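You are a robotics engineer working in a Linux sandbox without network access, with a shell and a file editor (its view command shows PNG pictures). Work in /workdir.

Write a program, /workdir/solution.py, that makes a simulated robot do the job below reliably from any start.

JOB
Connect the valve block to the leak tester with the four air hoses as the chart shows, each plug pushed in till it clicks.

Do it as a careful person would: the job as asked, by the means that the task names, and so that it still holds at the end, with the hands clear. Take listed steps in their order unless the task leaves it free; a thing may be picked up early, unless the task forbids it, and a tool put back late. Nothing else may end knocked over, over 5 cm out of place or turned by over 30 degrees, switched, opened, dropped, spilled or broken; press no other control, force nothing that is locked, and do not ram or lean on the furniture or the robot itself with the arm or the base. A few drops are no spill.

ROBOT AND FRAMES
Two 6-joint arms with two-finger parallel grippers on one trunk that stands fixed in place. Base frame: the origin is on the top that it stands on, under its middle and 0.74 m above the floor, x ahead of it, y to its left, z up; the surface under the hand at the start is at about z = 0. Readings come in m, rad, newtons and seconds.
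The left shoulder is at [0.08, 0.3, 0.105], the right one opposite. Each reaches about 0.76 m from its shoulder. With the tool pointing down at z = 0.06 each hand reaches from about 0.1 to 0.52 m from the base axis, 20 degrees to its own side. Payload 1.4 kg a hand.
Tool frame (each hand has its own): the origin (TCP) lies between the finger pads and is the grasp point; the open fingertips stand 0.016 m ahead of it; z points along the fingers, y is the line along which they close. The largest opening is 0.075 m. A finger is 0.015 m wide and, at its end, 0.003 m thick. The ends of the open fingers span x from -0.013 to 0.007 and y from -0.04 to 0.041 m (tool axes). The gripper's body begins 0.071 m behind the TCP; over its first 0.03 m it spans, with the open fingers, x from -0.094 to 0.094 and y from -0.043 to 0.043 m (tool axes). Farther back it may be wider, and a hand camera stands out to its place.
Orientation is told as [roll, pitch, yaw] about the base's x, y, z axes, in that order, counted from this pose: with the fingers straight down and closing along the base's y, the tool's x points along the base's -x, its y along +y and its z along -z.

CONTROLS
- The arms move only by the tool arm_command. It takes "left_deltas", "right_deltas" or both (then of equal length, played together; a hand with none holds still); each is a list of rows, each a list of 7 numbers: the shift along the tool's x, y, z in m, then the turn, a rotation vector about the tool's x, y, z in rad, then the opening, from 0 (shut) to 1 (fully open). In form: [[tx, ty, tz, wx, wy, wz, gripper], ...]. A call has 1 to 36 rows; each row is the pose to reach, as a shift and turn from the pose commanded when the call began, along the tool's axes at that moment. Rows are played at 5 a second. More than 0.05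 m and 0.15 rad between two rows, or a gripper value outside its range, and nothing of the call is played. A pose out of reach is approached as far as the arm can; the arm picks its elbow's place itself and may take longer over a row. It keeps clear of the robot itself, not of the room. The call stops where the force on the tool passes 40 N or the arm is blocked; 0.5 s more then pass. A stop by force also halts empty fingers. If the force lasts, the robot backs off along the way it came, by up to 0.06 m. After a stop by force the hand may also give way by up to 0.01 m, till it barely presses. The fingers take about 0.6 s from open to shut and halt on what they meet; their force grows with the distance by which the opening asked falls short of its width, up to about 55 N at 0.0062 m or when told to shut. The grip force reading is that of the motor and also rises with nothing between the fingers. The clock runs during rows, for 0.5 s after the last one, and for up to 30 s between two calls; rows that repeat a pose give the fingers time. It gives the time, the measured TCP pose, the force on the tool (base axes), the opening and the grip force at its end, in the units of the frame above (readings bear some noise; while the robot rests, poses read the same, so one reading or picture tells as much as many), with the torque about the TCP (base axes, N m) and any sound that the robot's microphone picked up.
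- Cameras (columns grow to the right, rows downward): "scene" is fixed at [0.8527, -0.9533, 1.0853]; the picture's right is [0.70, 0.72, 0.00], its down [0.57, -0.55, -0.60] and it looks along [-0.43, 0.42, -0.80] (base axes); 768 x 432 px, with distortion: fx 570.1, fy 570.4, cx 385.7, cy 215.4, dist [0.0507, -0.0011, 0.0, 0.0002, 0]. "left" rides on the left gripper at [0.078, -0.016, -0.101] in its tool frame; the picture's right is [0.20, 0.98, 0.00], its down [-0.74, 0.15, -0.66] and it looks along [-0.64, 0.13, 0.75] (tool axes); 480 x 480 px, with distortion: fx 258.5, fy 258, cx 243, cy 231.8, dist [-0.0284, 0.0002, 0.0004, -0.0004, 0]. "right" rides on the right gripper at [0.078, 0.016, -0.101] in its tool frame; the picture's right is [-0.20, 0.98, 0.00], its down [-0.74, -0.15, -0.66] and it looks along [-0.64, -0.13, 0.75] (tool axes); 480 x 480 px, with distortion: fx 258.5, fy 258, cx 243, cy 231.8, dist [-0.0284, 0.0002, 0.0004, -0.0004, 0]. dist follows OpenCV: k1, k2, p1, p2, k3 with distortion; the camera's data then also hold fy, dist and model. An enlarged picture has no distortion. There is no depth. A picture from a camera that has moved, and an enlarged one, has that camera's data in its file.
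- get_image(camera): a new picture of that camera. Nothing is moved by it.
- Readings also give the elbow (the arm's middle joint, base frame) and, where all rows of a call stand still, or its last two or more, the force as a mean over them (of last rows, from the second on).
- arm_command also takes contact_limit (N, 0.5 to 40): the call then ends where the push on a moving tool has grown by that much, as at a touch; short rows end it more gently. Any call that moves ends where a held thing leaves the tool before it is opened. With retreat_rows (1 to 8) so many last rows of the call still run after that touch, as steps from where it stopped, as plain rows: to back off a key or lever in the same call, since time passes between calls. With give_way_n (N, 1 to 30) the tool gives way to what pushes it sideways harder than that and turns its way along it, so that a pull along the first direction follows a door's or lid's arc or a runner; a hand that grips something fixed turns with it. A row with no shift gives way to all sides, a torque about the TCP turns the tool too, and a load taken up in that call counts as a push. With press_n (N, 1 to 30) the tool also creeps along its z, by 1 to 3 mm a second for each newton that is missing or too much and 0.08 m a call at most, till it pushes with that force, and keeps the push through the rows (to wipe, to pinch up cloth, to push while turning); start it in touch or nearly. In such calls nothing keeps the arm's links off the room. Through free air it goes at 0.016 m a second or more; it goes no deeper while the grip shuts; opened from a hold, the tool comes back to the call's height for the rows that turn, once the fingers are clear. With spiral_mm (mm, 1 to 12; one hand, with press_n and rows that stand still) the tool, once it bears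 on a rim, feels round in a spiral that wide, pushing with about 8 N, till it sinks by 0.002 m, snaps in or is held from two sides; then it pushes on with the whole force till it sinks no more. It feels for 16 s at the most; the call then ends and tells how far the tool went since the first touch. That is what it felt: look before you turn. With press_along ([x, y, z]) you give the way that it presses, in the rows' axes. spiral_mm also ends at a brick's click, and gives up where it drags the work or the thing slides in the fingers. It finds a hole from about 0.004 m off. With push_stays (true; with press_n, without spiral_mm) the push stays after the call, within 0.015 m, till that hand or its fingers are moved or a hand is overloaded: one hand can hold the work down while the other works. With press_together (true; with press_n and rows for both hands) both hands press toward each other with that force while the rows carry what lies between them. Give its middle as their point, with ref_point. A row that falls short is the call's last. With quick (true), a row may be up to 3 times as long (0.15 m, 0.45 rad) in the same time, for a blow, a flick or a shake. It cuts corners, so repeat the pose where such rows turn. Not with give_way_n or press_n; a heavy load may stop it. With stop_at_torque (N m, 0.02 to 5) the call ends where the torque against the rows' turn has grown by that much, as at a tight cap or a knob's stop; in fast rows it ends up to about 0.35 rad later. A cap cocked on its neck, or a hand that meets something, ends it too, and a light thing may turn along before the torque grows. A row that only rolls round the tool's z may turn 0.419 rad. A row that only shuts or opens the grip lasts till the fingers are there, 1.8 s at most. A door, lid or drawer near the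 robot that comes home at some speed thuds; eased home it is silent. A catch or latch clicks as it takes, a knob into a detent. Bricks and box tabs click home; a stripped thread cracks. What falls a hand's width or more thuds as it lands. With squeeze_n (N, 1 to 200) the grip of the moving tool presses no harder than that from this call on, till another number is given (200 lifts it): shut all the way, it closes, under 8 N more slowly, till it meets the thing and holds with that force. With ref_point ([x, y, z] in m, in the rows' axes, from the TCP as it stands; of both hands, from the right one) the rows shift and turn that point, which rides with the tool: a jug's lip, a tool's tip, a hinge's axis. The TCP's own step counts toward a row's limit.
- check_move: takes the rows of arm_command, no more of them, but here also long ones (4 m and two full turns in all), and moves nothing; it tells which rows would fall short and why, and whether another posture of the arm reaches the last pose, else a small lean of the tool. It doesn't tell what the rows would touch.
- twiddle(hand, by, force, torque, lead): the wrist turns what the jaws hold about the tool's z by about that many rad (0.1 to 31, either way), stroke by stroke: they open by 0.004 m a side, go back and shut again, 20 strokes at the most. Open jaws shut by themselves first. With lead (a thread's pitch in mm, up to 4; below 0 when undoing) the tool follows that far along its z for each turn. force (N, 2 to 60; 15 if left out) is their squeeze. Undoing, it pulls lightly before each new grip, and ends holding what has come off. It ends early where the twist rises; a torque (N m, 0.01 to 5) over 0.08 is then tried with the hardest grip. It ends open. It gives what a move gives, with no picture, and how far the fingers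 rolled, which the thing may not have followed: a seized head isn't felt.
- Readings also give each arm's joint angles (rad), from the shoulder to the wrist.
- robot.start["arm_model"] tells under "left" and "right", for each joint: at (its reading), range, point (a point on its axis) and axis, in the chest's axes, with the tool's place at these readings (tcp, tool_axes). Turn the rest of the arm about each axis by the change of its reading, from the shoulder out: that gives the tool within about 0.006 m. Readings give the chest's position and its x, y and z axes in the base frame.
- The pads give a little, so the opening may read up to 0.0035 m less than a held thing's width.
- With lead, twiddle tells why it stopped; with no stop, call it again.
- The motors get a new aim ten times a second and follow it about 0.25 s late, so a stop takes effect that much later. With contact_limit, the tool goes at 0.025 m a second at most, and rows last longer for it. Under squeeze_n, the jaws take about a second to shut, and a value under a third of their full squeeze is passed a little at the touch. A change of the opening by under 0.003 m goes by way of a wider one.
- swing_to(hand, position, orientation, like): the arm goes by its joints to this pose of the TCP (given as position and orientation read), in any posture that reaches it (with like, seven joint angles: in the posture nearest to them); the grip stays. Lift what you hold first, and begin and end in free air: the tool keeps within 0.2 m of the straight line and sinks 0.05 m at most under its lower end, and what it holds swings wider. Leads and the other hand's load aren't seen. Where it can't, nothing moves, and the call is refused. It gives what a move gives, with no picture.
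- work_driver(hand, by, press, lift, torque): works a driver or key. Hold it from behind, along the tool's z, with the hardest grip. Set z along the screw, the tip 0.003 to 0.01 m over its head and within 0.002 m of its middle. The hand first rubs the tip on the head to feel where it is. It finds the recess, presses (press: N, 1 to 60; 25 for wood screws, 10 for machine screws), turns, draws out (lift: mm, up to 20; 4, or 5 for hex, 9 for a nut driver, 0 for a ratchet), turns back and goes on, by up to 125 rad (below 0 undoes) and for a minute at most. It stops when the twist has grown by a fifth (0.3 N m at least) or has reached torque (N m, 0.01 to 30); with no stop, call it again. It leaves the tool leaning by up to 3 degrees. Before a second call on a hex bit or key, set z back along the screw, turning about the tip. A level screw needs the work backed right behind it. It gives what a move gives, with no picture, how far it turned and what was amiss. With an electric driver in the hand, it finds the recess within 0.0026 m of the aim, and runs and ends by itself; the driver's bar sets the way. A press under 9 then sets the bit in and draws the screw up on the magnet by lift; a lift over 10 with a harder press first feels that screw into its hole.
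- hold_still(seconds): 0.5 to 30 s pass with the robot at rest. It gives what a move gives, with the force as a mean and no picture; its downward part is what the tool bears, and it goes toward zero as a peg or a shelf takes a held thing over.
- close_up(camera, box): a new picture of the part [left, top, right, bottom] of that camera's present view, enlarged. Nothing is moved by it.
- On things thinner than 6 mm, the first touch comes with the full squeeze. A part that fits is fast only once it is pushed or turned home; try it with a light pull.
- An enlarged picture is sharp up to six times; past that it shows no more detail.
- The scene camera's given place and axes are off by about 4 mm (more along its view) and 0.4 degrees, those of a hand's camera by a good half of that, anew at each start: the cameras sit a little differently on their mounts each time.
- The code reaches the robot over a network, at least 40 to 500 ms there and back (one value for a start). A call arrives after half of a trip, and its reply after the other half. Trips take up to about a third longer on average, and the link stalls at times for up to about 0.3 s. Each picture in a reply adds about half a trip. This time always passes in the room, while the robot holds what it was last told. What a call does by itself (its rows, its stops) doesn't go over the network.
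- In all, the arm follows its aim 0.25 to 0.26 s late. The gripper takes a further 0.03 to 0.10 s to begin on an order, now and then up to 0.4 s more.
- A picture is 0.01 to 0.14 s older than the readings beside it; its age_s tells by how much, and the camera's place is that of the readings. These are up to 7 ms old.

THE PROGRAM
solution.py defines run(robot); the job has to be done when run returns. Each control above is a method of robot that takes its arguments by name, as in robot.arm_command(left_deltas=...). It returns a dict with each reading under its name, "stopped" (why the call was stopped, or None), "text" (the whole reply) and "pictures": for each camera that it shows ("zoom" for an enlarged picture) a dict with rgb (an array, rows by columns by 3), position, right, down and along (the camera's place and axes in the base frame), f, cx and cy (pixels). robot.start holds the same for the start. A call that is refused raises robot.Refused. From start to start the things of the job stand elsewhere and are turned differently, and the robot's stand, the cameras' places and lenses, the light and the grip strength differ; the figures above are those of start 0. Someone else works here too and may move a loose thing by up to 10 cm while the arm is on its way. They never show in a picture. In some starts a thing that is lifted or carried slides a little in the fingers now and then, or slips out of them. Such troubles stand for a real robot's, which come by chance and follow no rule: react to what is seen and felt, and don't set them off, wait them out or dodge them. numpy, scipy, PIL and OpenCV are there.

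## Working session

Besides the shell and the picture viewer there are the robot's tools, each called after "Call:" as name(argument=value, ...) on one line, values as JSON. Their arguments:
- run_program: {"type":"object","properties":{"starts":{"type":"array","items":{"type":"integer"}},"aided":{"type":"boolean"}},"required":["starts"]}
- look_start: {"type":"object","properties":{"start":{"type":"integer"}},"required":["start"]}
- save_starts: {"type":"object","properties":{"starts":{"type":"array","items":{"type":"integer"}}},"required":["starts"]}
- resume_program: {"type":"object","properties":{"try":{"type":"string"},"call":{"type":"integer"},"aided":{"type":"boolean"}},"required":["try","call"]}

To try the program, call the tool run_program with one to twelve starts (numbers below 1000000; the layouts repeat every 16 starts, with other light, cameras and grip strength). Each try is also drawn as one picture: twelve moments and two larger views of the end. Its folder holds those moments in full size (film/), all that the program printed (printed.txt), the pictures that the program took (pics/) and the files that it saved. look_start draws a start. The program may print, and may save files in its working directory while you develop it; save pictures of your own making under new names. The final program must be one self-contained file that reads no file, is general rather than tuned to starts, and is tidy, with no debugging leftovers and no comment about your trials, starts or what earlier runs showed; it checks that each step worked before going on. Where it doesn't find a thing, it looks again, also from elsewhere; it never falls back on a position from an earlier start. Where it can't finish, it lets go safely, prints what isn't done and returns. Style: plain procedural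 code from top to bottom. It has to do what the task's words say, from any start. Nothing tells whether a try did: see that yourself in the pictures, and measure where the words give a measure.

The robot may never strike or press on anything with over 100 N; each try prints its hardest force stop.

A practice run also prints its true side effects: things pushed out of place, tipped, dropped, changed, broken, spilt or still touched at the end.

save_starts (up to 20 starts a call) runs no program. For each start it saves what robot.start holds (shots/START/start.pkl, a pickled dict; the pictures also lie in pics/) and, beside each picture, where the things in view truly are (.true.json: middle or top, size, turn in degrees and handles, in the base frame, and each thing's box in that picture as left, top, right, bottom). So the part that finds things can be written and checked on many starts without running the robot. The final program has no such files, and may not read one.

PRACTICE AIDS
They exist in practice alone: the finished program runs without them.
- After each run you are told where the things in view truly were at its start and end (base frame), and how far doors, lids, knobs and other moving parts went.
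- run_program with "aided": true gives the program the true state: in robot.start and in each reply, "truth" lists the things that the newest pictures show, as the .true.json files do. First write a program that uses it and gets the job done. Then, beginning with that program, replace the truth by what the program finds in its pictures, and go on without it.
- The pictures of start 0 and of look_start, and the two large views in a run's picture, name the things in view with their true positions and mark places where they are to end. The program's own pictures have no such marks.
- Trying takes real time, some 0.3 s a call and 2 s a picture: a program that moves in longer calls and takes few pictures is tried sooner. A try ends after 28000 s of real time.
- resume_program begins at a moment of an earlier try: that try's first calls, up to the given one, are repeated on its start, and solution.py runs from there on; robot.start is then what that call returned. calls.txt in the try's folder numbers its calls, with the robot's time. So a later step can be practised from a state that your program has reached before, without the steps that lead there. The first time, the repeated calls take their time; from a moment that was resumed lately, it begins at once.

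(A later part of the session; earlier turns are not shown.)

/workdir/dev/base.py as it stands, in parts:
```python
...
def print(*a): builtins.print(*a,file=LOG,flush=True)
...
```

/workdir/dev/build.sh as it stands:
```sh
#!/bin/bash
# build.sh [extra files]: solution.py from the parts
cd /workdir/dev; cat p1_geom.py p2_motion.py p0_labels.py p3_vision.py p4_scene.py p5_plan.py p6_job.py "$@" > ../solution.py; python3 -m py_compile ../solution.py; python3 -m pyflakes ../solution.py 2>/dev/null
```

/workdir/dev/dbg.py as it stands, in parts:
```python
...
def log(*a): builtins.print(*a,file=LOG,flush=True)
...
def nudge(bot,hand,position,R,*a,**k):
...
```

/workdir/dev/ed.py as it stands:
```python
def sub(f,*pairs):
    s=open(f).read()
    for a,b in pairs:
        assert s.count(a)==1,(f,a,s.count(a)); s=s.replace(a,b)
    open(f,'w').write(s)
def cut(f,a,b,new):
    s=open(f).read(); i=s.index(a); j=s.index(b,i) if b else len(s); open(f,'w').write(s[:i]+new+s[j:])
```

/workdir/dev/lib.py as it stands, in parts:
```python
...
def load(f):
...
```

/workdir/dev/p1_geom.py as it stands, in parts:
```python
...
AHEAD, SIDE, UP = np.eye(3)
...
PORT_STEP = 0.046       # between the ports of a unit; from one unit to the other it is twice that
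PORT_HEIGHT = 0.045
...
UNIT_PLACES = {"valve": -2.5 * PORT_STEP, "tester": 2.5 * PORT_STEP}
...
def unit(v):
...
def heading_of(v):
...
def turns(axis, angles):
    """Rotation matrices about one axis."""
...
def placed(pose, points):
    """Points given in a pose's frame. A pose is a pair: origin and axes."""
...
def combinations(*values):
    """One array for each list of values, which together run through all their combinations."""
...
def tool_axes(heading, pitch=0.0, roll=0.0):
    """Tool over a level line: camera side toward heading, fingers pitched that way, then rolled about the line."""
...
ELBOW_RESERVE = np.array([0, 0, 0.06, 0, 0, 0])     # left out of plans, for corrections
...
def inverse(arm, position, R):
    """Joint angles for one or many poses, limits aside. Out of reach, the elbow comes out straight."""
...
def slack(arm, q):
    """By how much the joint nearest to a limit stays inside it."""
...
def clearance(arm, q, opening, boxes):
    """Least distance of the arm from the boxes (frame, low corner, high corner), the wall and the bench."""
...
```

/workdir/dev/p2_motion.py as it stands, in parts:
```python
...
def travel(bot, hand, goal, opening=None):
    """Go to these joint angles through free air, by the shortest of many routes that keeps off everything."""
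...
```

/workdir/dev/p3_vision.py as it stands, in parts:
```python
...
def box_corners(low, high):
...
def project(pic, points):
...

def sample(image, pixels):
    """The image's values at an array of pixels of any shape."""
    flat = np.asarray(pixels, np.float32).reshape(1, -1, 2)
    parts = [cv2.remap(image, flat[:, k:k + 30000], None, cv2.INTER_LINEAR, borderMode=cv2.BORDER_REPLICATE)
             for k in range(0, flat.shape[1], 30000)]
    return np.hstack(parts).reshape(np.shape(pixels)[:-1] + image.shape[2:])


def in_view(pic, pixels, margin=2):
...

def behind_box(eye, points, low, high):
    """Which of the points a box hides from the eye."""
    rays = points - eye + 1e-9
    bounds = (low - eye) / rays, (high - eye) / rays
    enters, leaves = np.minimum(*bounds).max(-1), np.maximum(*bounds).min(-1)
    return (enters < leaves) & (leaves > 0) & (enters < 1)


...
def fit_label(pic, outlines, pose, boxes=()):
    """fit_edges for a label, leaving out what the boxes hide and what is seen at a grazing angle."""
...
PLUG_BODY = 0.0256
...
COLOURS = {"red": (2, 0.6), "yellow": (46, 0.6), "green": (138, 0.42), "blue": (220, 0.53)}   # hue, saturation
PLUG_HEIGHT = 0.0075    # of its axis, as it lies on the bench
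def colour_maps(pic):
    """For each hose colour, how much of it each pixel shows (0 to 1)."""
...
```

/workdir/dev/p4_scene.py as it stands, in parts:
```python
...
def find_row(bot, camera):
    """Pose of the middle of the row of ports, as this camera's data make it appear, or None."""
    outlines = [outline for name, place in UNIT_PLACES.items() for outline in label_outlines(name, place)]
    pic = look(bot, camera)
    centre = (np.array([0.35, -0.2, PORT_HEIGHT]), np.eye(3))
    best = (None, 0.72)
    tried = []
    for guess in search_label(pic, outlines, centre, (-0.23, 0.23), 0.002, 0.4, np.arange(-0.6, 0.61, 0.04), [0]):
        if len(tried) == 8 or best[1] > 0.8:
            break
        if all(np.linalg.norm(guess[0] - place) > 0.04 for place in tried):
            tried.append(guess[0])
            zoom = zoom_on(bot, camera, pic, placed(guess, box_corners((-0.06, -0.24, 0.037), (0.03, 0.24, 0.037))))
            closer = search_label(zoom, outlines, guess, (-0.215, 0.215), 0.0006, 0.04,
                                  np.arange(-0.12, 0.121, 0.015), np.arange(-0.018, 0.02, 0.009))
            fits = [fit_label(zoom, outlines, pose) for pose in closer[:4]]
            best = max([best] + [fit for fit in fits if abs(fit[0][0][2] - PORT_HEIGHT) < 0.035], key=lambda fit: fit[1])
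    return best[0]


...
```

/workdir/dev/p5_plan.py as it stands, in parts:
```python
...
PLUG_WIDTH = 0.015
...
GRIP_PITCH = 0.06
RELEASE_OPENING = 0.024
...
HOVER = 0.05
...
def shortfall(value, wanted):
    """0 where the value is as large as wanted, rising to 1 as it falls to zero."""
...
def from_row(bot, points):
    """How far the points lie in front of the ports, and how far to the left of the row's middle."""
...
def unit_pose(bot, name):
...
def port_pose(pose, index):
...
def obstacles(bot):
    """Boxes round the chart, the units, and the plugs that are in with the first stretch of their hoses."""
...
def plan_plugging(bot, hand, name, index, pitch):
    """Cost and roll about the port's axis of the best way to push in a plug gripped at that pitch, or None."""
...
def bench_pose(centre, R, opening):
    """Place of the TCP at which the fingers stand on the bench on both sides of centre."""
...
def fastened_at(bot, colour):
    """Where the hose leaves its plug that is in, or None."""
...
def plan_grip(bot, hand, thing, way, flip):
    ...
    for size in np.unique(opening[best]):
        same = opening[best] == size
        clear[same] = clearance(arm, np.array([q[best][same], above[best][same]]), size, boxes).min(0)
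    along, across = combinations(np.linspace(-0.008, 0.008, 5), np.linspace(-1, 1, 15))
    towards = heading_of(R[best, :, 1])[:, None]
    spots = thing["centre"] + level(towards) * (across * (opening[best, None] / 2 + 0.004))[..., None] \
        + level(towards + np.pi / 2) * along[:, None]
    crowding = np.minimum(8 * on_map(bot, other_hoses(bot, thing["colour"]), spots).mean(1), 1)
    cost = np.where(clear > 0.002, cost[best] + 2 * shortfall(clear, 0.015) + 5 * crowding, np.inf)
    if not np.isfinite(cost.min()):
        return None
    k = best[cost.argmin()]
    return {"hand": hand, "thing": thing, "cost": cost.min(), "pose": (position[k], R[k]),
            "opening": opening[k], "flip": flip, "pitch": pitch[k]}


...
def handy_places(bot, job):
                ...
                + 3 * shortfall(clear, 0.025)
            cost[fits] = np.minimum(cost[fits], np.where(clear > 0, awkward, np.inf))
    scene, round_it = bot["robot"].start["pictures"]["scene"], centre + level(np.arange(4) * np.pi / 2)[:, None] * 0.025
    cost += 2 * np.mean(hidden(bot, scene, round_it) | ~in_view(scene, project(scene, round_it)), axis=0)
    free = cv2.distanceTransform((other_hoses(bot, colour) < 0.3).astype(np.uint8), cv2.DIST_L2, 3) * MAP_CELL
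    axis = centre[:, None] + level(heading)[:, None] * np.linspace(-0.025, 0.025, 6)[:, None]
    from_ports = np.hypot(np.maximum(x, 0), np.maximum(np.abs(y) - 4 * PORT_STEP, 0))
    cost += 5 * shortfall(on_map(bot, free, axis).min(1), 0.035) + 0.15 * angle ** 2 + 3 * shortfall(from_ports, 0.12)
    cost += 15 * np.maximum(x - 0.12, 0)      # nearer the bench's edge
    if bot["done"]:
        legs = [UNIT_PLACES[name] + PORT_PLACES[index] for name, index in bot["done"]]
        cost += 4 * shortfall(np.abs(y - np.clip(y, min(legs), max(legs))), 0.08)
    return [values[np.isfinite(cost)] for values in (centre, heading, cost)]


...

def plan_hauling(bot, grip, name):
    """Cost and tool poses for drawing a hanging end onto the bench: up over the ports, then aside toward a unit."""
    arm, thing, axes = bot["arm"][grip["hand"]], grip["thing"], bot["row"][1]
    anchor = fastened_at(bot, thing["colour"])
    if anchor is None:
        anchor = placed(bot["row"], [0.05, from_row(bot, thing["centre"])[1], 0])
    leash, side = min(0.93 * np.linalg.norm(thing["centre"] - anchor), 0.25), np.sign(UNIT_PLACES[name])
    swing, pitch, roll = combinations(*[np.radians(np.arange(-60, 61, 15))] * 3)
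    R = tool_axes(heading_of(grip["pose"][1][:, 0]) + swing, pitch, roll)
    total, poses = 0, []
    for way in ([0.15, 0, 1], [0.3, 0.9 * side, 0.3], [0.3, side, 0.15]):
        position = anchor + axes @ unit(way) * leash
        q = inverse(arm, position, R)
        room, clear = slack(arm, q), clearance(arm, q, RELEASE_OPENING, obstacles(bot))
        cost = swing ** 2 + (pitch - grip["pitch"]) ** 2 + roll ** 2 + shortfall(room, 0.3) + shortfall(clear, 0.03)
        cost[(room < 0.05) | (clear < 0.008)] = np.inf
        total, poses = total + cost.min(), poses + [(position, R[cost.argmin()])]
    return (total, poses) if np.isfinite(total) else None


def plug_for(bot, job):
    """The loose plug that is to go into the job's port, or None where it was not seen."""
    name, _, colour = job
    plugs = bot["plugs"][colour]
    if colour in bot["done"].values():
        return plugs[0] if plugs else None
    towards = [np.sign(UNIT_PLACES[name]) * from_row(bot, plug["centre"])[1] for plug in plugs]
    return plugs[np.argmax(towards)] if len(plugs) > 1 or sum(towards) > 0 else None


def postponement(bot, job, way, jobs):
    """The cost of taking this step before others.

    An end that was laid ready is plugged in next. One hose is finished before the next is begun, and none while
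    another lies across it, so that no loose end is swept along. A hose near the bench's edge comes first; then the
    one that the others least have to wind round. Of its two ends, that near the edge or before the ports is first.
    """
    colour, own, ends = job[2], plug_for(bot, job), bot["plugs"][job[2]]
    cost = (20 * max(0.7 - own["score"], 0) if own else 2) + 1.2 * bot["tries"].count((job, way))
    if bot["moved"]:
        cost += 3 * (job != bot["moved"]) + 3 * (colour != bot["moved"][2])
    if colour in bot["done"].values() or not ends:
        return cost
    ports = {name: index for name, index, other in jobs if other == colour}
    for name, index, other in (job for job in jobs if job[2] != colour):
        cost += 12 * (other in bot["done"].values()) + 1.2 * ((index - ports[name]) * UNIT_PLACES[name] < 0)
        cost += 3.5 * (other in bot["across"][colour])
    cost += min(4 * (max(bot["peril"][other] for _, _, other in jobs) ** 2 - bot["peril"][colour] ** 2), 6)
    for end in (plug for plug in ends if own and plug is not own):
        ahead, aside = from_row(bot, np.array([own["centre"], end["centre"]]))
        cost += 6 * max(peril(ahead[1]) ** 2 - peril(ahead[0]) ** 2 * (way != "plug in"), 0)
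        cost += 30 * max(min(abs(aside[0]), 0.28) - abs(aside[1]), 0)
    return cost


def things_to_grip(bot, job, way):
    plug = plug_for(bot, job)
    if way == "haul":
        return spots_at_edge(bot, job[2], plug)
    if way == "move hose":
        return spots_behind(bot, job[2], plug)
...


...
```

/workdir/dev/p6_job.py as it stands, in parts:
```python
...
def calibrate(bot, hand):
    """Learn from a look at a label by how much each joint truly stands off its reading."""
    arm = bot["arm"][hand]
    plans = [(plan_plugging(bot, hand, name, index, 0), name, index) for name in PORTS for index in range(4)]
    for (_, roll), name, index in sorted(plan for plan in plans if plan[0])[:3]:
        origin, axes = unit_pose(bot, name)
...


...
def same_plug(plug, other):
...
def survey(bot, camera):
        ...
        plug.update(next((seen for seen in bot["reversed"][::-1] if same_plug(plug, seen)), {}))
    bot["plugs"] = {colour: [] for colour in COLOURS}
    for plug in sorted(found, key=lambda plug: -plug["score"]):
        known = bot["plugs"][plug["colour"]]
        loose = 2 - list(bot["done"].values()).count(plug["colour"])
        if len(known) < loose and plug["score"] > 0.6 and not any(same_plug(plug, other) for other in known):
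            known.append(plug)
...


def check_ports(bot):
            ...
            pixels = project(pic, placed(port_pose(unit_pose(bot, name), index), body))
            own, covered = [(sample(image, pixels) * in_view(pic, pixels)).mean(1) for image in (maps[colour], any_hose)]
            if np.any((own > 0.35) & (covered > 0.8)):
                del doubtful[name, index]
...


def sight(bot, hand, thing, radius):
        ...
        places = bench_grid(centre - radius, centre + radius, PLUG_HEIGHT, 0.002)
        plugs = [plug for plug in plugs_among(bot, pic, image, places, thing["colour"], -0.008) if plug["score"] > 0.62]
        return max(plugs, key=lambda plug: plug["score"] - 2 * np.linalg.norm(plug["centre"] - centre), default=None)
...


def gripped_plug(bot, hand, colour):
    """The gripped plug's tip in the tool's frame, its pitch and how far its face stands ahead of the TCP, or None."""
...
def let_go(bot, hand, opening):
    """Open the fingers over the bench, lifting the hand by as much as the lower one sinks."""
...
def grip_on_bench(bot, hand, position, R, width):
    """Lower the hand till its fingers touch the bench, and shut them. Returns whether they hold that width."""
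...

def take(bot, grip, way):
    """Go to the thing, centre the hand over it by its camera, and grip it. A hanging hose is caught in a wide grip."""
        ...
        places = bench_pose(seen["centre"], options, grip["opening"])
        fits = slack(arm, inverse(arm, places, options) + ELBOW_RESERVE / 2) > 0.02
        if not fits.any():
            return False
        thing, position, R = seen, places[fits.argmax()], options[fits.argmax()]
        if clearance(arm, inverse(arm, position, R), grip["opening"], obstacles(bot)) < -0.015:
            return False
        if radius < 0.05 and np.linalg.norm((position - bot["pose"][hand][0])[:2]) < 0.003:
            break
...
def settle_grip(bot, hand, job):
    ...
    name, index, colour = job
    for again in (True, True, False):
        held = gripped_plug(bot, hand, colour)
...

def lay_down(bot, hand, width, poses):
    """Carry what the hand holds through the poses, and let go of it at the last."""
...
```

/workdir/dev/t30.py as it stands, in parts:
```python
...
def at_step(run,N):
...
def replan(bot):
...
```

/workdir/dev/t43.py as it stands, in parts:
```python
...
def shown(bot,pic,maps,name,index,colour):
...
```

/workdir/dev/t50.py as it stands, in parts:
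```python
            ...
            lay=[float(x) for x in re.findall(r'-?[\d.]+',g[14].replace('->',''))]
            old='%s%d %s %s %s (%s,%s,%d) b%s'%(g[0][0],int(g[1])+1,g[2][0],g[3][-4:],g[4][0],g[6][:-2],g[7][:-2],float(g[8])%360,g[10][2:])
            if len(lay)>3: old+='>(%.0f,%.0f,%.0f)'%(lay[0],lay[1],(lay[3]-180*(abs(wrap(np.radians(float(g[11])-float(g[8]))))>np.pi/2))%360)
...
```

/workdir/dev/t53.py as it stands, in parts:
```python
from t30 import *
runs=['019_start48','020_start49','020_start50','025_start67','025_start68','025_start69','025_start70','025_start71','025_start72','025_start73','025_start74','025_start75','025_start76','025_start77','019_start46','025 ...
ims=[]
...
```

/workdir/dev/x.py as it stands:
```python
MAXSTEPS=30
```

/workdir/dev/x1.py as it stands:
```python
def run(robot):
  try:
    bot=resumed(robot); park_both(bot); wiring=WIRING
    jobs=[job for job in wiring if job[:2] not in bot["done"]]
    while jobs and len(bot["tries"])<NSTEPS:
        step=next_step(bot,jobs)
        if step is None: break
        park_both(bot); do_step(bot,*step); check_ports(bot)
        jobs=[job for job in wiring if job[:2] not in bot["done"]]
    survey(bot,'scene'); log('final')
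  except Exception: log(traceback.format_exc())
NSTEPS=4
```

View /workdir/view/a.png

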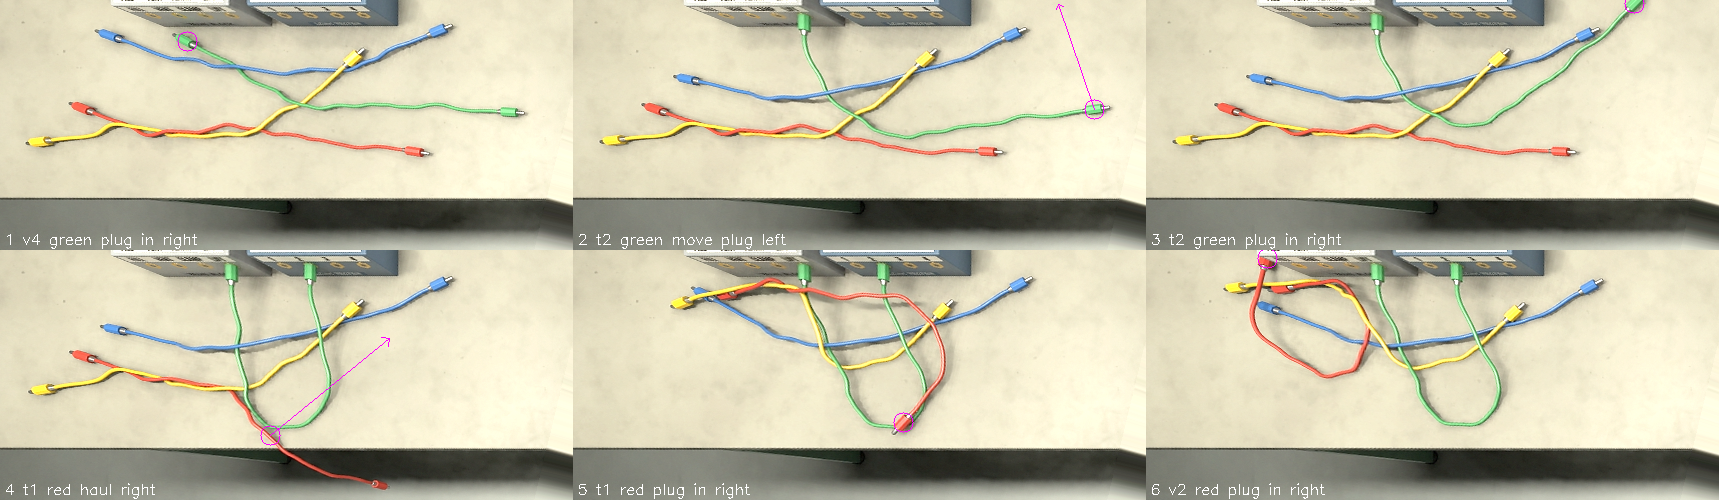

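```bash
cd /workdir/dev && cat t30.py && cat > fix8.py <<'E'
from ed import *
sub('p6_job.py',
 ('''        if len(known) < loose and plug["score"] > 0.6 and not any(same_plug(plug, other) for other in known):''',
  '''        if len(known) < loose and plug["score"] > least and not any(same_plug(plug, other) for other in known):'''),
 ('''    bot["plugs"] = {colour: [] for colour in COLOURS}
''','''    bot["plugs"], least = {colour: [] for colour in COLOURS}, 0.6 if camera == "scene" else 0.76
'''),
 ('''if plug["score"] > 0.62]''','''if plug["score"] > 0.7]'''),
 ('''        fits = slack(arm, inverse(arm, places, options) + ELBOW_RESERVE / 2) > 0.02
''','''        fits = can_reach(bot, hand, places, options, grip["opening"])
'''),
 ('''        if clearance(arm, inverse(arm, position, R), grip["opening"], obstacles(bot)) < -0.015:
            return False
''',''),
 ('''def take(bot, grip, way):''','''def can_reach(bot, hand, position, R, opening):
    """Whether the arm can take the pose, or each of many, and keep off everything known."""
    arm = bot["arm"][hand]
    q = inverse(arm, position, R)
    return (slack(arm, q + ELBOW_RESERVE / 2) > 0.02) & (clearance(arm, q, opening, obstacles(bot)) > -0.003)


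def take(bot, grip, way):'''),
 ('''    arm = bot["arm"][hand]
    if not travel(bot, hand, inverse(arm, position + UP * HOVER, R), grip["opening"]):''',
  '''    if not travel(bot, hand, inverse(bot["arm"][hand], position + UP * HOVER, R), grip["opening"]):'''))
cut('p6_job.py','    for again in (True, True, False):','def lay_down','''    for regrips in (2, 1, 0):
        held = gripped_plug(bot, hand, colour)
        if held is None:
            return None
        _, pitch, ahead = held
        centre = placed(bot["pose"][hand], [ahead - PLUG_BODY / 2, 0, 0.009]) * [1, 1, 0] + UP * PLUG_HEIGHT
        R = bot["pose"][hand][1] @ turns(SIDE, GRIP_PITCH - pitch)
        position = bench_pose(centre, R, RELEASE_OPENING)
        again = regrips and can_reach(bot, hand, position, R, RELEASE_OPENING)
        plugging = plan_plugging(bot, hand, name, index, pitch)
        if plugging and (plugging[0] < 0.8 or not again) and 0.011 < ahead < 0.023:
            return held
        if not again:
            return None
        let_go(bot, hand, RELEASE_OPENING)
        lifted = nudge(bot, hand, position + UP * 0.008, R, 0.005)
        if not (lifted and grip_on_bench(bot, hand, position, R, PLUG_WIDTH)):
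            return None


''')
sub('p5_plan.py',
 ('''np.where(clear > 0.002, cost[best] + 2 * shortfall(clear, 0.015) + 5 * crowding, np.inf)''',
  '''np.where(clear > 0.005, cost[best] + 4 * shortfall(clear, 0.018) + 5 * crowding, np.inf)'''),
 ('''    cost += 15 * np.maximum(x - 0.12, 0)      # nearer the bench's edge
''','''    cost += 15 * np.maximum(x - 0.12, 0)      # nearer the bench's edge
    cost += 3 * (y * np.sign(UNIT_PLACES[name]) < -PORT_STEP)      # before the other unit, or beyond it
'''))
E
mkdir -p old/c11 && cp p*.py old/c11/ && python3 fix8.py && ./build.sh dbg.py x.py && awk 'length>120{print FILENAME": "FNR}' p[0-6]*.py
```

```text
from lib import *
# replan offline at a step of a run: t30.py run picname(s) ; uses saved scene pictures
import re,lib
s=pickle.load(open('../shots/0/start.pkl','rb'))
class R: start=s
JOBS=[('tester',0,'red'),('tester',1,'green'),('tester',2,'blue'),('tester',3,'yellow'),('valve',0,'blue'),('valve',1,'red'),('valve',2,'yellow'),('valve',3,'green')]
def pose_s(R): return np.degrees(Rotation.from_matrix(R@TOOL_DOWN).as_euler('ZXY'))[[0,2,1]].__add__([180,0,0]).round().tolist()
def at_step(run,N):
    pics=[]; n=0
    for l in open('../runs/%s/log.txt'%run):
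        m=re.match(r'\s+#(\d+) pic (\S+_sz?) ',l)
        if m: pics.append(m.group(2))
        if l.startswith(('plan_step ((','final')):
            n+=1
            if n==N: break
    ds=[load('../runs/%s/%s'%(run,p)) for p in pics[-3:]]; bot=make_bot(R); d=ds[0]; bot.update(row=d['row'],chart=d['chart'],done=dict(d['done']))
    for h in HANDS: bot['arm'][h]['at']=d.get('at',{h:UPRIGHT})[h]
    it=iter([dict(x['pic'],position=x['pic']['position']+x['shift']) for x in ds]); lib.look=lambda *a:next(it); survey(bot,'scene'); return bot
def replan(bot):
    lib.viewpoints=lambda b:['scene']; keep=lib.survey; lib.survey=lambda *a:None
    r=next_step(bot,[j for j in JOBS if j[:2] not in bot['done']]); lib.survey=keep; return r
def show(r): print(r and (r[:2],r[2]['hand'],'%.2f'%r[2]['cost'],mm(r[2]['thing']['centre'][:2]),round(np.degrees(r[2]['thing']['heading'])),pose_s(r[2]['pose'][1]),np.degrees(r[3]).round() if r[1]=='plug in' else [(mm(p[0]),pose_s(p[1])) for p in r[3]]))
if __name__=='__main__':
  for a in sys.argv[1:]:
    run,N,*drop=a.split(':'); bot=at_step(run,int(N))
    for k in drop: bot['done'].pop(('tester',int(k)-1))
    t=time.time(); show(replan(bot)); print('   %.1fs'%(time.time()-t))
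```

```bash
cd /workdir/dev && awk 'length>120{print FILENAME": "FNR": "length}' p[0-6]*.py; cat > t54.py <<'E'
from t30 import *
runs=['019_start48','020_start49','020_start50','025_start67','025_start68','025_start69','025_start70','025_start71','025_start72','025_start73','025_start74','025_start75','025_start76','025_start77','019_start46','025_start79']
src=open('p5_plan.py').read(); i=src.index('def postponement'); j=src.index('def things_to_grip')
for run in runs:
    bot=at_step(run,1); out=[]
    for w,cap in ((4,6),(8,10)):
        exec(src[i:j].replace('min(4 * (max','min(%d * (max'%w).replace('** 2), 6)','** 2), %d)'%cap),lib.__dict__)
        r=replan(bot); out.append('%s%d %s %s %s'%(r[0][0][0],r[0][1]+1,r[0][2][0],r[1],r[2]['hand'][0]))
    print(int(run[-2:])%16,{k[0]:round(float(v),1) for k,v in bot['peril'].items()},{k[0]:''.join(c[0] for c in v) for k,v in bot['across'].items() if v},out,flush=True)
E
cat lib.py | head -20; time python3 t54.py
```

```text
p4_scene.py: 27: 121
p6_job.py: 116: 121
import os,pickle,glob,json,sys,time
D='/workdir/dev/'
for _f in ('p1_geom','p2_motion','p0_labels','p3_vision','p4_scene','p5_plan','p6_job'):
    if os.path.exists(D+_f+'.py'): exec(compile(open(D+_f+'.py').read(),_f,'exec'))
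from mont import mont
def load(f):
    f=os.path.splitext(f)[0]; d=pickle.load(open(f+'.pkl','rb'))
    if 'rgb' not in d['pic']: d['pic']['rgb']=cv2.imread(f+'.png')[:,:,::-1].copy()
    return d
def tool_of(d,h='right'): return read_pose(d['read'],h)
def dots(im,uv,c=(0,0,255),r=1):
    for u in np.reshape(uv,(-1,2)):
        if np.all(np.abs(u)<5000): cv2.circle(im,tuple(np.round(u*16).astype(int).tolist()),int(r*16),c,-1,cv2.LINE_AA,4)
def bgr(p): return p['rgb'][:,:,::-1].copy()
def fake_zoom(pic,box):
    w,h=pic['rgb'].shape[1::-1]; s=min(w/(box[2]-box[0]),h/(box[3]-box[1]),6); c=np.array([box[0]+box[2],box[1]+box[3]])/2
    z={k:pic[k] for k in('position','right','down','along')}; z['f']=pic['f']*s; z['cx']=w/2-(c[0]-pic['cx'])*s; z['cy']=h/2-(c[1]-pic['cy'])*s
    u,v=np.meshgrid(np.arange(w),np.arange(h)); rays=np.stack([(u-z['cx'])/z['f'],(v-z['cy'])/z['f'],0*u+1.],-1)@camera_axes(pic).T+pic['position']
    return z,rays
def replay(full0,zooms):
0 {'r': 0.5, 'y': 0.0, 'g': 0.8, 'b': 0.2} {'b': 'r'} ['t2 g move plug l', 't2 g move plug l']
1 {'r': 0.9, 'y': 0.0, 'g': 0.7, 'b': 0.0} {'g': 'ry'} ['t1 r move plug l', 't1 r move plug l']
2 {'r': 0.8, 'y': 0.0, 'g': 1.4, 'b': 0.2} {'r': 'g', 'b': 'r'} ['v4 g plug in r', 'v4 g plug in r']
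3 {'r': 0.0, 'y': 0.0, 'g': 0.5, 'b': 0.0} {'r': 'y', 'y': 'r'} ['v4 g plug in r', 'v4 g plug in r']
4 {'r': 1.4, 'y': 0.0, 'g': 0.5, 'b': 0.0} {} ['t1 r move plug l', 't1 r move plug l']
5 {'r': 1.4, 'y': 0.0, 'g': 0.2, 'b': 0.0} {} ['v4 g plug in r', 'v2 r move hose r']
6 {'r': 1.4, 'y': 0.0, 'g': 0.0, 'b': 0.0} {'g': 'y'} ['t1 r move plug r', 't1 r move plug r']
7 {'r': 1.5, 'y': 0.0, 'g': 0.3, 'b': 0.0} {'y': 'b'} ['t1 r move plug l', 't1 r move plug l']
8 {'r': 1.2, 'y': 0.0, 'g': 0.1, 'b': 0.1} {'g': 'b', 'b': 'rg'} ['t1 r move plug r', 't1 r move plug r']
9 {'r': 0.0, 'y': 0.0, 'g': 0.9, 'b': 0.0} {'r': 'b', 'b': 'r'} ['t2 g move plug l', 't2 g move plug l']
10 {'r': 0.8, 'y': 0.6, 'g': 0.0, 'b': 0.0} {'r': 'y', 'y': 'rg', 'g': 'b', 'b': 'y'} ['v4 g plug in r', 't1 r move plug l']
11 {'r': 1.0, 'y': 0.0, 'g': 1.0, 'b': 0.0} {'r': 'g', 'y': 'b'} ['v4 g plug in r', 'v4 g plug in r']
12 {'r': 0.5, 'y': 0.3, 'g': 0.8, 'b': 0.0} {'g': 'r', 'b': 'y'} ['t4 y plug in l', 'v4 g plug in r']
13 {'r': 1.5, 'y': 0.0, 'g': 0.2, 'b': 0.0} {'g': 'y', 'b': 'g'} ['t1 r move hose r', 't1 r move hose r']
14 {'r': 0.2, 'y': 0.0, 'g': 0.7, 'b': 0.0} {} ['v4 g plug in r', 'v4 g plug in r']
15 {'r': 1.0, 'y': 0.0, 'g': 1.0, 'b': 0.0} {'r': 'g', 'b': 'r'} ['v4 g plug in r', 'v4 g plug in r']
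real	2m51.573s
user	2m48.099s
sys	0m3.488s
```

```bash
cd /workdir/dev && cat > fix9.py <<'E'
from ed import *
sub('p5_plan.py',('''min(4 * (max(bot["peril"][other] for _, _, other in jobs) ** 2 - bot["peril"][colour] ** 2), 6)''',
 '''min(8 * (max(bot["peril"][other] for _, _, other in jobs) ** 2 - bot["peril"][colour] ** 2), 10)'''))
cut('p5_plan.py','def plan_hauling','def plug_for','''def plan_hauling(bot, grip, name):
    """Cost and tool poses for drawing a hanging end onto the bench: up, inward, then aside toward a unit."""
    arm, thing, side = bot["arm"][grip["hand"]], grip["thing"], np.sign(UNIT_PLACES[name])
    anchor = fastened_at(bot, thing["colour"])
    if anchor is None:      # a loose hose follows as a whole, so it is kept off the ports and turned along the row
        anchor, wanted = placed(bot["row"], [0.15, from_row(bot, thing["centre"])[1], 0]), 1.3 * side
        shifts = np.array([[0, 0, 0.22], [0, 0.15 * side, 0.12], [0, 0.12 * side, 0]])
    else:
        leash, wanted = min(0.93 * np.linalg.norm(thing["centre"] - anchor), 0.25), 0
        shifts = leash * np.array([unit([0.15, 0, 1]), unit([0.3, 0.9 * side, 0.3]), unit([0.3, side, 0.15])])
    swing, pitch, roll = combinations(*[np.radians(np.arange(-60, 61, 15))] * 3)
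    R = tool_axes(heading_of(grip["pose"][1][:, 0]) + wanted + swing, pitch, roll)
    total, poses = 0, []
    for position in placed((anchor, bot["row"][1]), shifts):
        q = inverse(arm, position, R)
        room, clear = slack(arm, q), clearance(arm, q, RELEASE_OPENING, obstacles(bot))
        cost = swing ** 2 + (pitch - grip["pitch"]) ** 2 + roll ** 2 + shortfall(room, 0.3) + shortfall(clear, 0.03)
        cost[(room < 0.05) | (clear < 0.008)] = np.inf
        total, poses = total + cost.min(), poses + [(position, R[cost.argmin()])]
    return (total, poses) if np.isfinite(total) else None


''')
sub('p4_scene.py',('''            fits = [fit_label(zoom, outlines, pose) for pose in closer[:4]]
            best = max([best] + [fit for fit in fits if abs(fit[0][0][2] - PORT_HEIGHT) < 0.035], key=lambda fit: fit[1])
''','''            for pose, share in (fit_label(zoom, outlines, rough) for rough in closer[:4]):
                if share > best[1] and abs(pose[0][2] - PORT_HEIGHT) < 0.035:
                    best = (pose, share)
'''))
sub('p6_job.py',('''            own, covered = [(sample(image, pixels) * in_view(pic, pixels)).mean(1) for image in (maps[colour], any_hose)]
''','''            own, covered = (sample(np.dstack([maps[colour], any_hose]), pixels).T * in_view(pic, pixels).T).mean(1)
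'''))
E
python3 fix9.py; python3 - <<'E'
import numpy as np,cv2
exec(open('/workdir/dev/p1_geom.py').read()); 
s=open('/workdir/dev/p3_vision.py').read(); exec(s[s.index('def sample'):s.index('def behind_box')])
a,b=np.random.rand(2,50,60).astype('f4'); px=np.random.rand(81,4,2)*70; pic={'rgb':a}
o=[(sample(i,px)*in_view(pic,px)).mean(1) for i in (a,b)]
n=(sample(np.dstack([a,b]),px).T*in_view(pic,px).T).mean(1)
print(np.abs(np.array(o)-n).max())
E
python3 t30.py 025_start74:4
```

```text
0.0
((('tester', 0, 'red'), 'haul'), 'right', '1.66', [604.1, -293.0], 26, [186.0, -35.0, 0.0], [([465.1, -292.5, 265.0], [245.0, -45.0, -15.0]), ([465.7, -142.5, 165.0], [260.0, -45.0, 0.0]), ([465.6, -172.5, 45.0], [260.0, -30.0, 0.0])])
   0.7s
```

Call:
save_starts(starts=[74,79])

```text
shots/74: start.pkl, pics/000_scene.true.json, pics/000_right.true.json, pics/000_left.true.json
shots/79: start.pkl, pics/000_scene.true.json, pics/000_right.true.json, pics/000_left.true.json
```

```bash
cd /workdir/dev && python3 mkres.py 025_start74 132 && sed -i 's/^NSTEPS=.*/NSTEPS=3/' x1.py && ./build.sh dbg.py res.py x1.py
```

```text
053_s {('valve', 3): 'green', ('tester', 1): 'green'}
```

Call:
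resume_program(try="025_start74", call=132, aided=true)

```text
start 74: the program ran to its end; ended at 309 s after 100 calls; force stops 0; side effects: none; picture: runs/027_start74/film.png
truly, at the start (base frame, m): blue air hose middle [0.377, -0.304, 0.007]; blue hose plug middle [0.333, -0.606, 0.009], turned -15.0 degrees; blue hose plug middle [0.325, -0.006, 0.008], turned -158.0 degrees; red air hose middle [0.51, -0.355, 0.005]; red hose plug middle [0.464, -0.657, 0.008], turned 173.0 degrees; red hose plug middle [0.542, -0.048, 0.008], turned 179.0 degrees; yellow air hose middle [0.487, -0.433, 0.007]; yellow hose plug middle [0.525, -0.734, 0.008], turned -172.0 degrees; yellow hose plug middle [0.373, -0.16, 0.008], turned 45.0 degrees; green air hose middle [0.44, -0.183, 0.005]; green hose plug middle [0.342, -0.469, 0.008], turned -45.0 degrees; green hose plug middle [0.472, 0.123, 0.008], turned -180.0 degrees; hose chart middle [0.008, -0.667, 0.133], turned 91.0 degrees
truly, at the end (base frame, m): blue air hose middle [0.417, -0.278, 0.011]; blue hose plug middle [0.421, -0.583, 0.008], turned -8.0 degrees; blue hose plug middle [0.348, 0.022, 0.008], turned -162.0 degrees; red air hose middle [0.472, -0.317, 0.023]; red hose plug middle [0.474, -0.565, 0.008], turned 9.0 degrees; red hose plug middle [0.325, -0.254, 0.045], turned -90.0 degrees; yellow air hose middle [0.441, -0.339, 0.008]; yellow hose plug middle [0.492, -0.642, 0.009], turned 96.0 degrees; yellow hose plug middle [0.359, -0.044, 0.008], turned 118.0 degrees; green air hose middle [0.483, -0.268, 0.017]; green hose plug middle [0.325, -0.346, 0.045], turned -92.0 degrees; green hose plug middle [0.33, -0.207, 0.044], turned -78.0 degrees; hose chart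 middle [0.008, -0.667, 0.133], turned 91.0 degrees
```

```bash
cd /workdir/dev && ./st.sh 027_start74; python3 top.py 027_start74; cat > t55.py <<'E'
from lib import *
# truth of the plugs near the ports, picture by picture (scene pictures), printed when it changes
for run in sys.argv[1:]:
    last=None
    for f in sorted(glob.glob('../runs/%s/*_s.pkl'%run)):
        d=pickle.load(open(f,'rb')); T=d['truth'] or []
        now=sorted((round(t['centre'][1]*1000),t['name'][0],round(t['centre'][0]*1000),t['turn'] if 'turn' in t else 0) for t in T if t['name'].endswith('hose plug') and t['centre'][2]>0.035 and t['centre'][0]<0.345)
        if now!=last: print(os.path.basename(f)[:3],now)
        last=now
E
python3 t55.py 027_start74 025_start74 | cut -c1-150 | head -30
```

```text
== 027_start74
 1 t1 r haul r c2.47 (602,-295,26) b02 [177 -35 0]>466,-174,251,-30,0 g OK t=214 =20
 2 t1 r plug l c0.76 (565,42,59) b00 [60 0 20]>279,94,140,0,0 g OK t=249 =41
 3 t1 r in r c0.87 (308,67,117) b00 [123 3 5]>14 g g P OK t=306 =95
001 [(-346, 'g', 325, 0), (-208, 'g', 330, 0)]
004 [(-346, 'g', 325, 0), (-207, 'g', 330, 0)]
032 [(-346, 'g', 325, 0), (-254, 'r', 325, 0), (-207, 'g', 330, 0)]
001 []
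025 [(-346, 'g', 325, 0)]
053 [(-346, 'g', 325, 0), (-208, 'g', 325, 0)]
135 [(-438, 'r', 325, 0), (-346, 'g', 325, 0), (-208, 'g', 325, 0)]
209 [(-438, 'r', 327, 0), (-346, 'g', 325, 0), (-208, 'g', 325, 0)]
286 [(-437, 'r', 327, 0), (-346, 'g', 325, 0), (-208, 'g', 325, 0)]
318 [(-438, 'r', 327, 0), (-346, 'g', 325, 0), (-208, 'g', 325, 0)]
343 [(-437, 'r', 327, 0), (-346, 'g', 325, 0), (-208, 'g', 325, 0)]
394 [(-439, 'r', 327, 0), (-346, 'g', 325, 0), (-208, 'g', 325, 0)]
402 [(-438, 'r', 327, 0), (-346, 'g', 325, 0), (-208, 'g', 325, 0)]
430 [(-438, 'r', 327, 0), (-346, 'g', 325, 0), (-254, 'r', 325, 0), (-208, 'g', 325, 0)]
```

View /workdir/view/a.png

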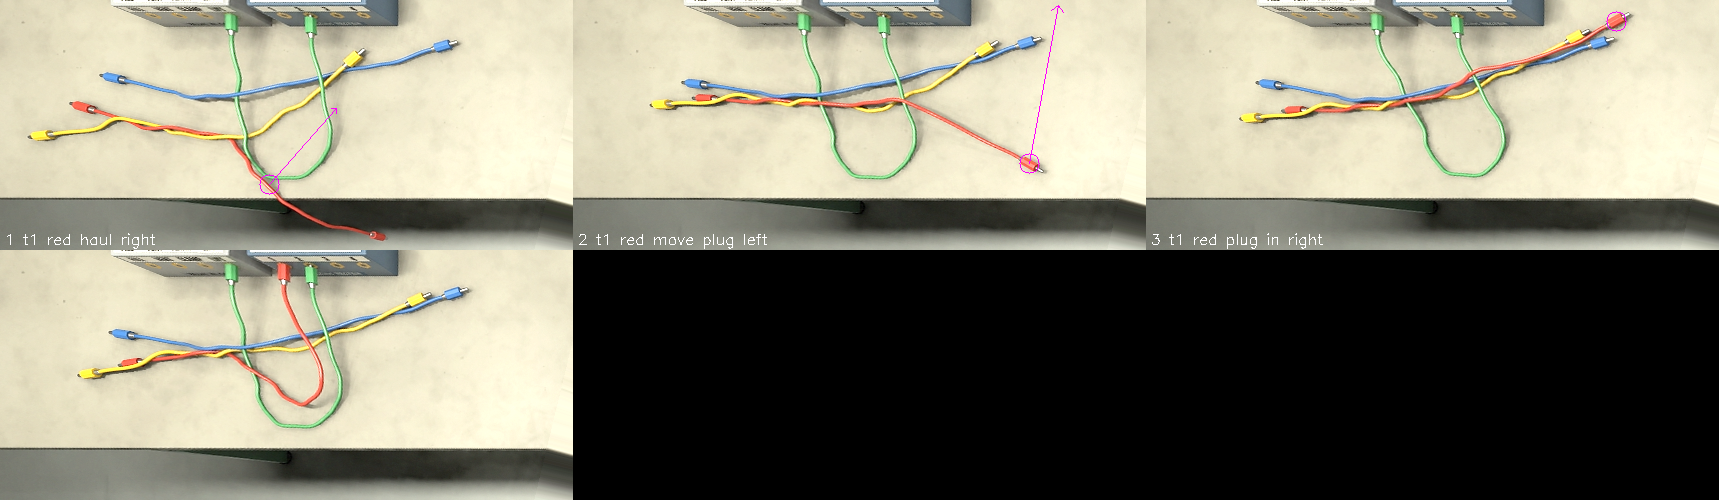

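```bash
cd /workdir/dev && cat > t56.py <<'E'
from lib import *
import re
# the zoomed pictures of check_ports
def port_pics(run):
    out=[]; pics=[]
    for l in open('../runs/%s/log.txt'%run):
        m=re.match(r'\s+#(\d+) pic (\S+) ',l)
        if m: pics.append(m.group(2))
        if l.startswith('do_step'): pics=[]
        if l.startswith('check_ports') and len(pics)>1 and pics[1].endswith('sz'): out.append(pics[1])
    return out
if __name__=='__main__':
    ims=[]
    for run,k in (('027_start74',-1),('025_start79',-1),('025_start68',-1),('025_start72',-1),('025_start75',-1),('025_start77',-1)):
        d=load('../runs/%s/%s'%(run,port_pics(run)[k])); p=d['pic']; c=project(p,placed(d['row'],box_corners((-0.01,-0.21,-0.01),(0.06,0.21,0.01))))
        a=project(p,placed(d['row'],[[0.02,-0.21,0],[0.02,0.21,0]])); u=(a[1]-a[0])/np.linalg.norm(a[1]-a[0]); v=np.array([-u[1],u[0]]); L=np.linalg.norm(a[1]-a[0])
        s,t=np.meshgrid(np.linspace(0,L,1100),np.linspace(-L/14,L/14,157)); ims.append(sample(p['rgb'],a[0]+s[...,None]*u+t[...,None]*v)[:,:,::-1]); print(run,p['rgb'].shape,L/420,p['position'].round(2))
    cv2.imwrite('../view/a.png',np.vstack(ims))
E
python3 t56.py
```

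```text
027_start74 (435, 768, 3) 1.0750226587762555 [0.74 0.56 0.95]
025_start79 (435, 768, 3) 1.106754507745649 [ 1.   -1.66  0.43]
025_start68 (435, 768, 3) 1.6954113071843204 [ 1.36 -1.26  0.91]
025_start72 (435, 768, 3) 1.0177968098762884 [ 0.63 -1.85  1.18]
025_start75 (435, 768, 3) 1.028900614478304 [ 0.59 -1.61  0.94]
025_start77 (435, 768, 3) 1.7930431086943497 [ 1.09 -0.99  0.73]
```

View /workdir/view/a.png

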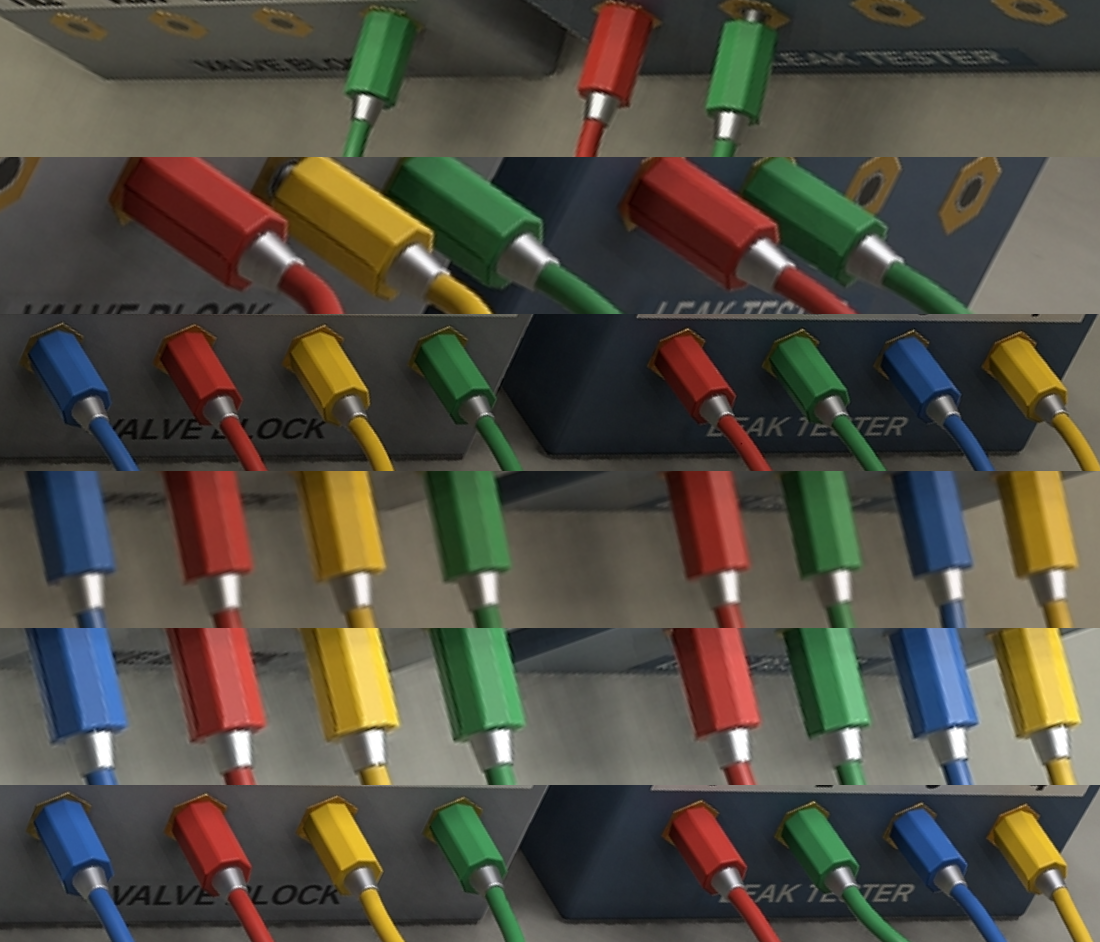

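```bash
cd /workdir/dev && cat > t57.py <<'E'
from t56 import *
def plug_patch(bot,pic,maps,port,colour):
    origin,axes=port_pose(unit_pose(bot,port[0]),port[1])
    across=unit(np.cross(pic["position"]-origin,axes[:,0]))
    along,aside=np.mgrid[-0.016:0.056:0.0005,-0.007:0.0071:0.001][...,None]
    pixels=project(pic,origin+axes[:,0]*along+across*aside)
    return sample(maps[colour],pixels),in_view(pic,pixels)&(sample(np.max([m for c,m in maps.items() if c!=colour],0),pixels)<0.15)
def slip(now,before):
    n=len(now[0])-24
    mis=[]
    for k in range(-4,21):
        w=now[1][4+k:4+k+n]&before[1][4:4+n]
        mis.append(np.sum(w*(now[0][4+k:4+k+n]-before[0][4:4+n])**2)/(w.sum()+1))
    return (np.argmin(mis)-4)/2,min(mis),mis[4]
import collections
H=collections.Counter()
for run in sorted(os.listdir('../runs')):
    if run[:3] not in('019','020','025'): continue
    ref={}; shown=set()
    for nm in port_pics(run):
        d=load('../runs/%s/%s'%(run,nm)); p=dict(d['pic']); p['position']=p['position']+d['shift']; bot={'row':d['row']}; maps=colour_maps(p)
        for port,colour in d['done'].items():
            c=placed(port_pose(unit_pose(bot,port[0]),port[1]),AHEAD*0.01)
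            T=[t for t in d['truth'] if t['name']==colour+' hose plug' and np.linalg.norm(np.array(t['centre'])-c)<0.03]
            tx=round(T[0]['centre'][0]*1000)-325 if T else None
            now=plug_patch(bot,p,maps,port,colour)
            if port not in ref: ref[port]=now; H['first',tx]+=1; continue
            s,a,b=slip(now,ref[port]); H[str(tx),s]+=1
            if (s>=1.5 or (tx or 0)>=2) and (port,tx,s) not in shown: shown.add((port,tx,s)); print(run,nm,port,colour,'true',tx,'seen',s,'%.3f %.3f'%(a,b))
print(sorted(H.items(),key=str))
E
python3 t57.py
```

```text
020_start56 344_sz ('tester', 0) red true 1 seen 1.5 0.024 0.044
020_start59 842_sz ('tester', 0) red true 2 seen 1.5 0.007 0.027
020_start63 278_sz ('valve', 0) blue true 2 seen 1.5 0.021 0.043
025_start74 210_sz ('valve', 1) red true 2 seen 2.0 0.081 0.101
025_start74 287_sz ('valve', 1) red true 2 seen 1.5 0.068 0.090
025_start74 395_sz ('valve', 1) red true 2 seen 2.5 0.065 0.106
025_start79 204_sz ('valve', 2) yellow true 2 seen 1.0 0.028 0.041
025_start79 231_sz ('valve', 2) yellow true 2 seen 1.5 0.055 0.071
025_start79 245_sz ('valve', 2) yellow true 4 seen 3.0 0.048 0.089
025_start79 258_sz ('valve', 2) yellow true 4 seen 3.5 0.052 0.097
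025_start79 277_sz ('valve', 2) yellow true 4 seen 4.0 0.043 0.110
025_start79 367_sz ('valve', 2) yellow true 4 seen 4.5 0.051 0.128
[(('0', np.float64(-0.5)), 2), (('0', np.float64(0.0)), 1025), (('0', np.float64(0.5)), 87), (('1', np.float64(0.0)), 14), (('1', np.float64(0.5)), 30), (('1', np.float64(1.0)), 32), (('1', np.float64(1.5)), 1), (('2', np.float64(1.0)), 2), (('2', np.float64(1.5)), 14), (('2', np.float64(2.0)), 8), (('2', np.float64(2.5)), 4), (('4', np.float64(3.0)), 1), (('4', np.float64(3.5)), 1), (('4', np.float64(4.0)), 6), (('4', np.float64(4.5)), 7), (('first', 0), 175)]
```

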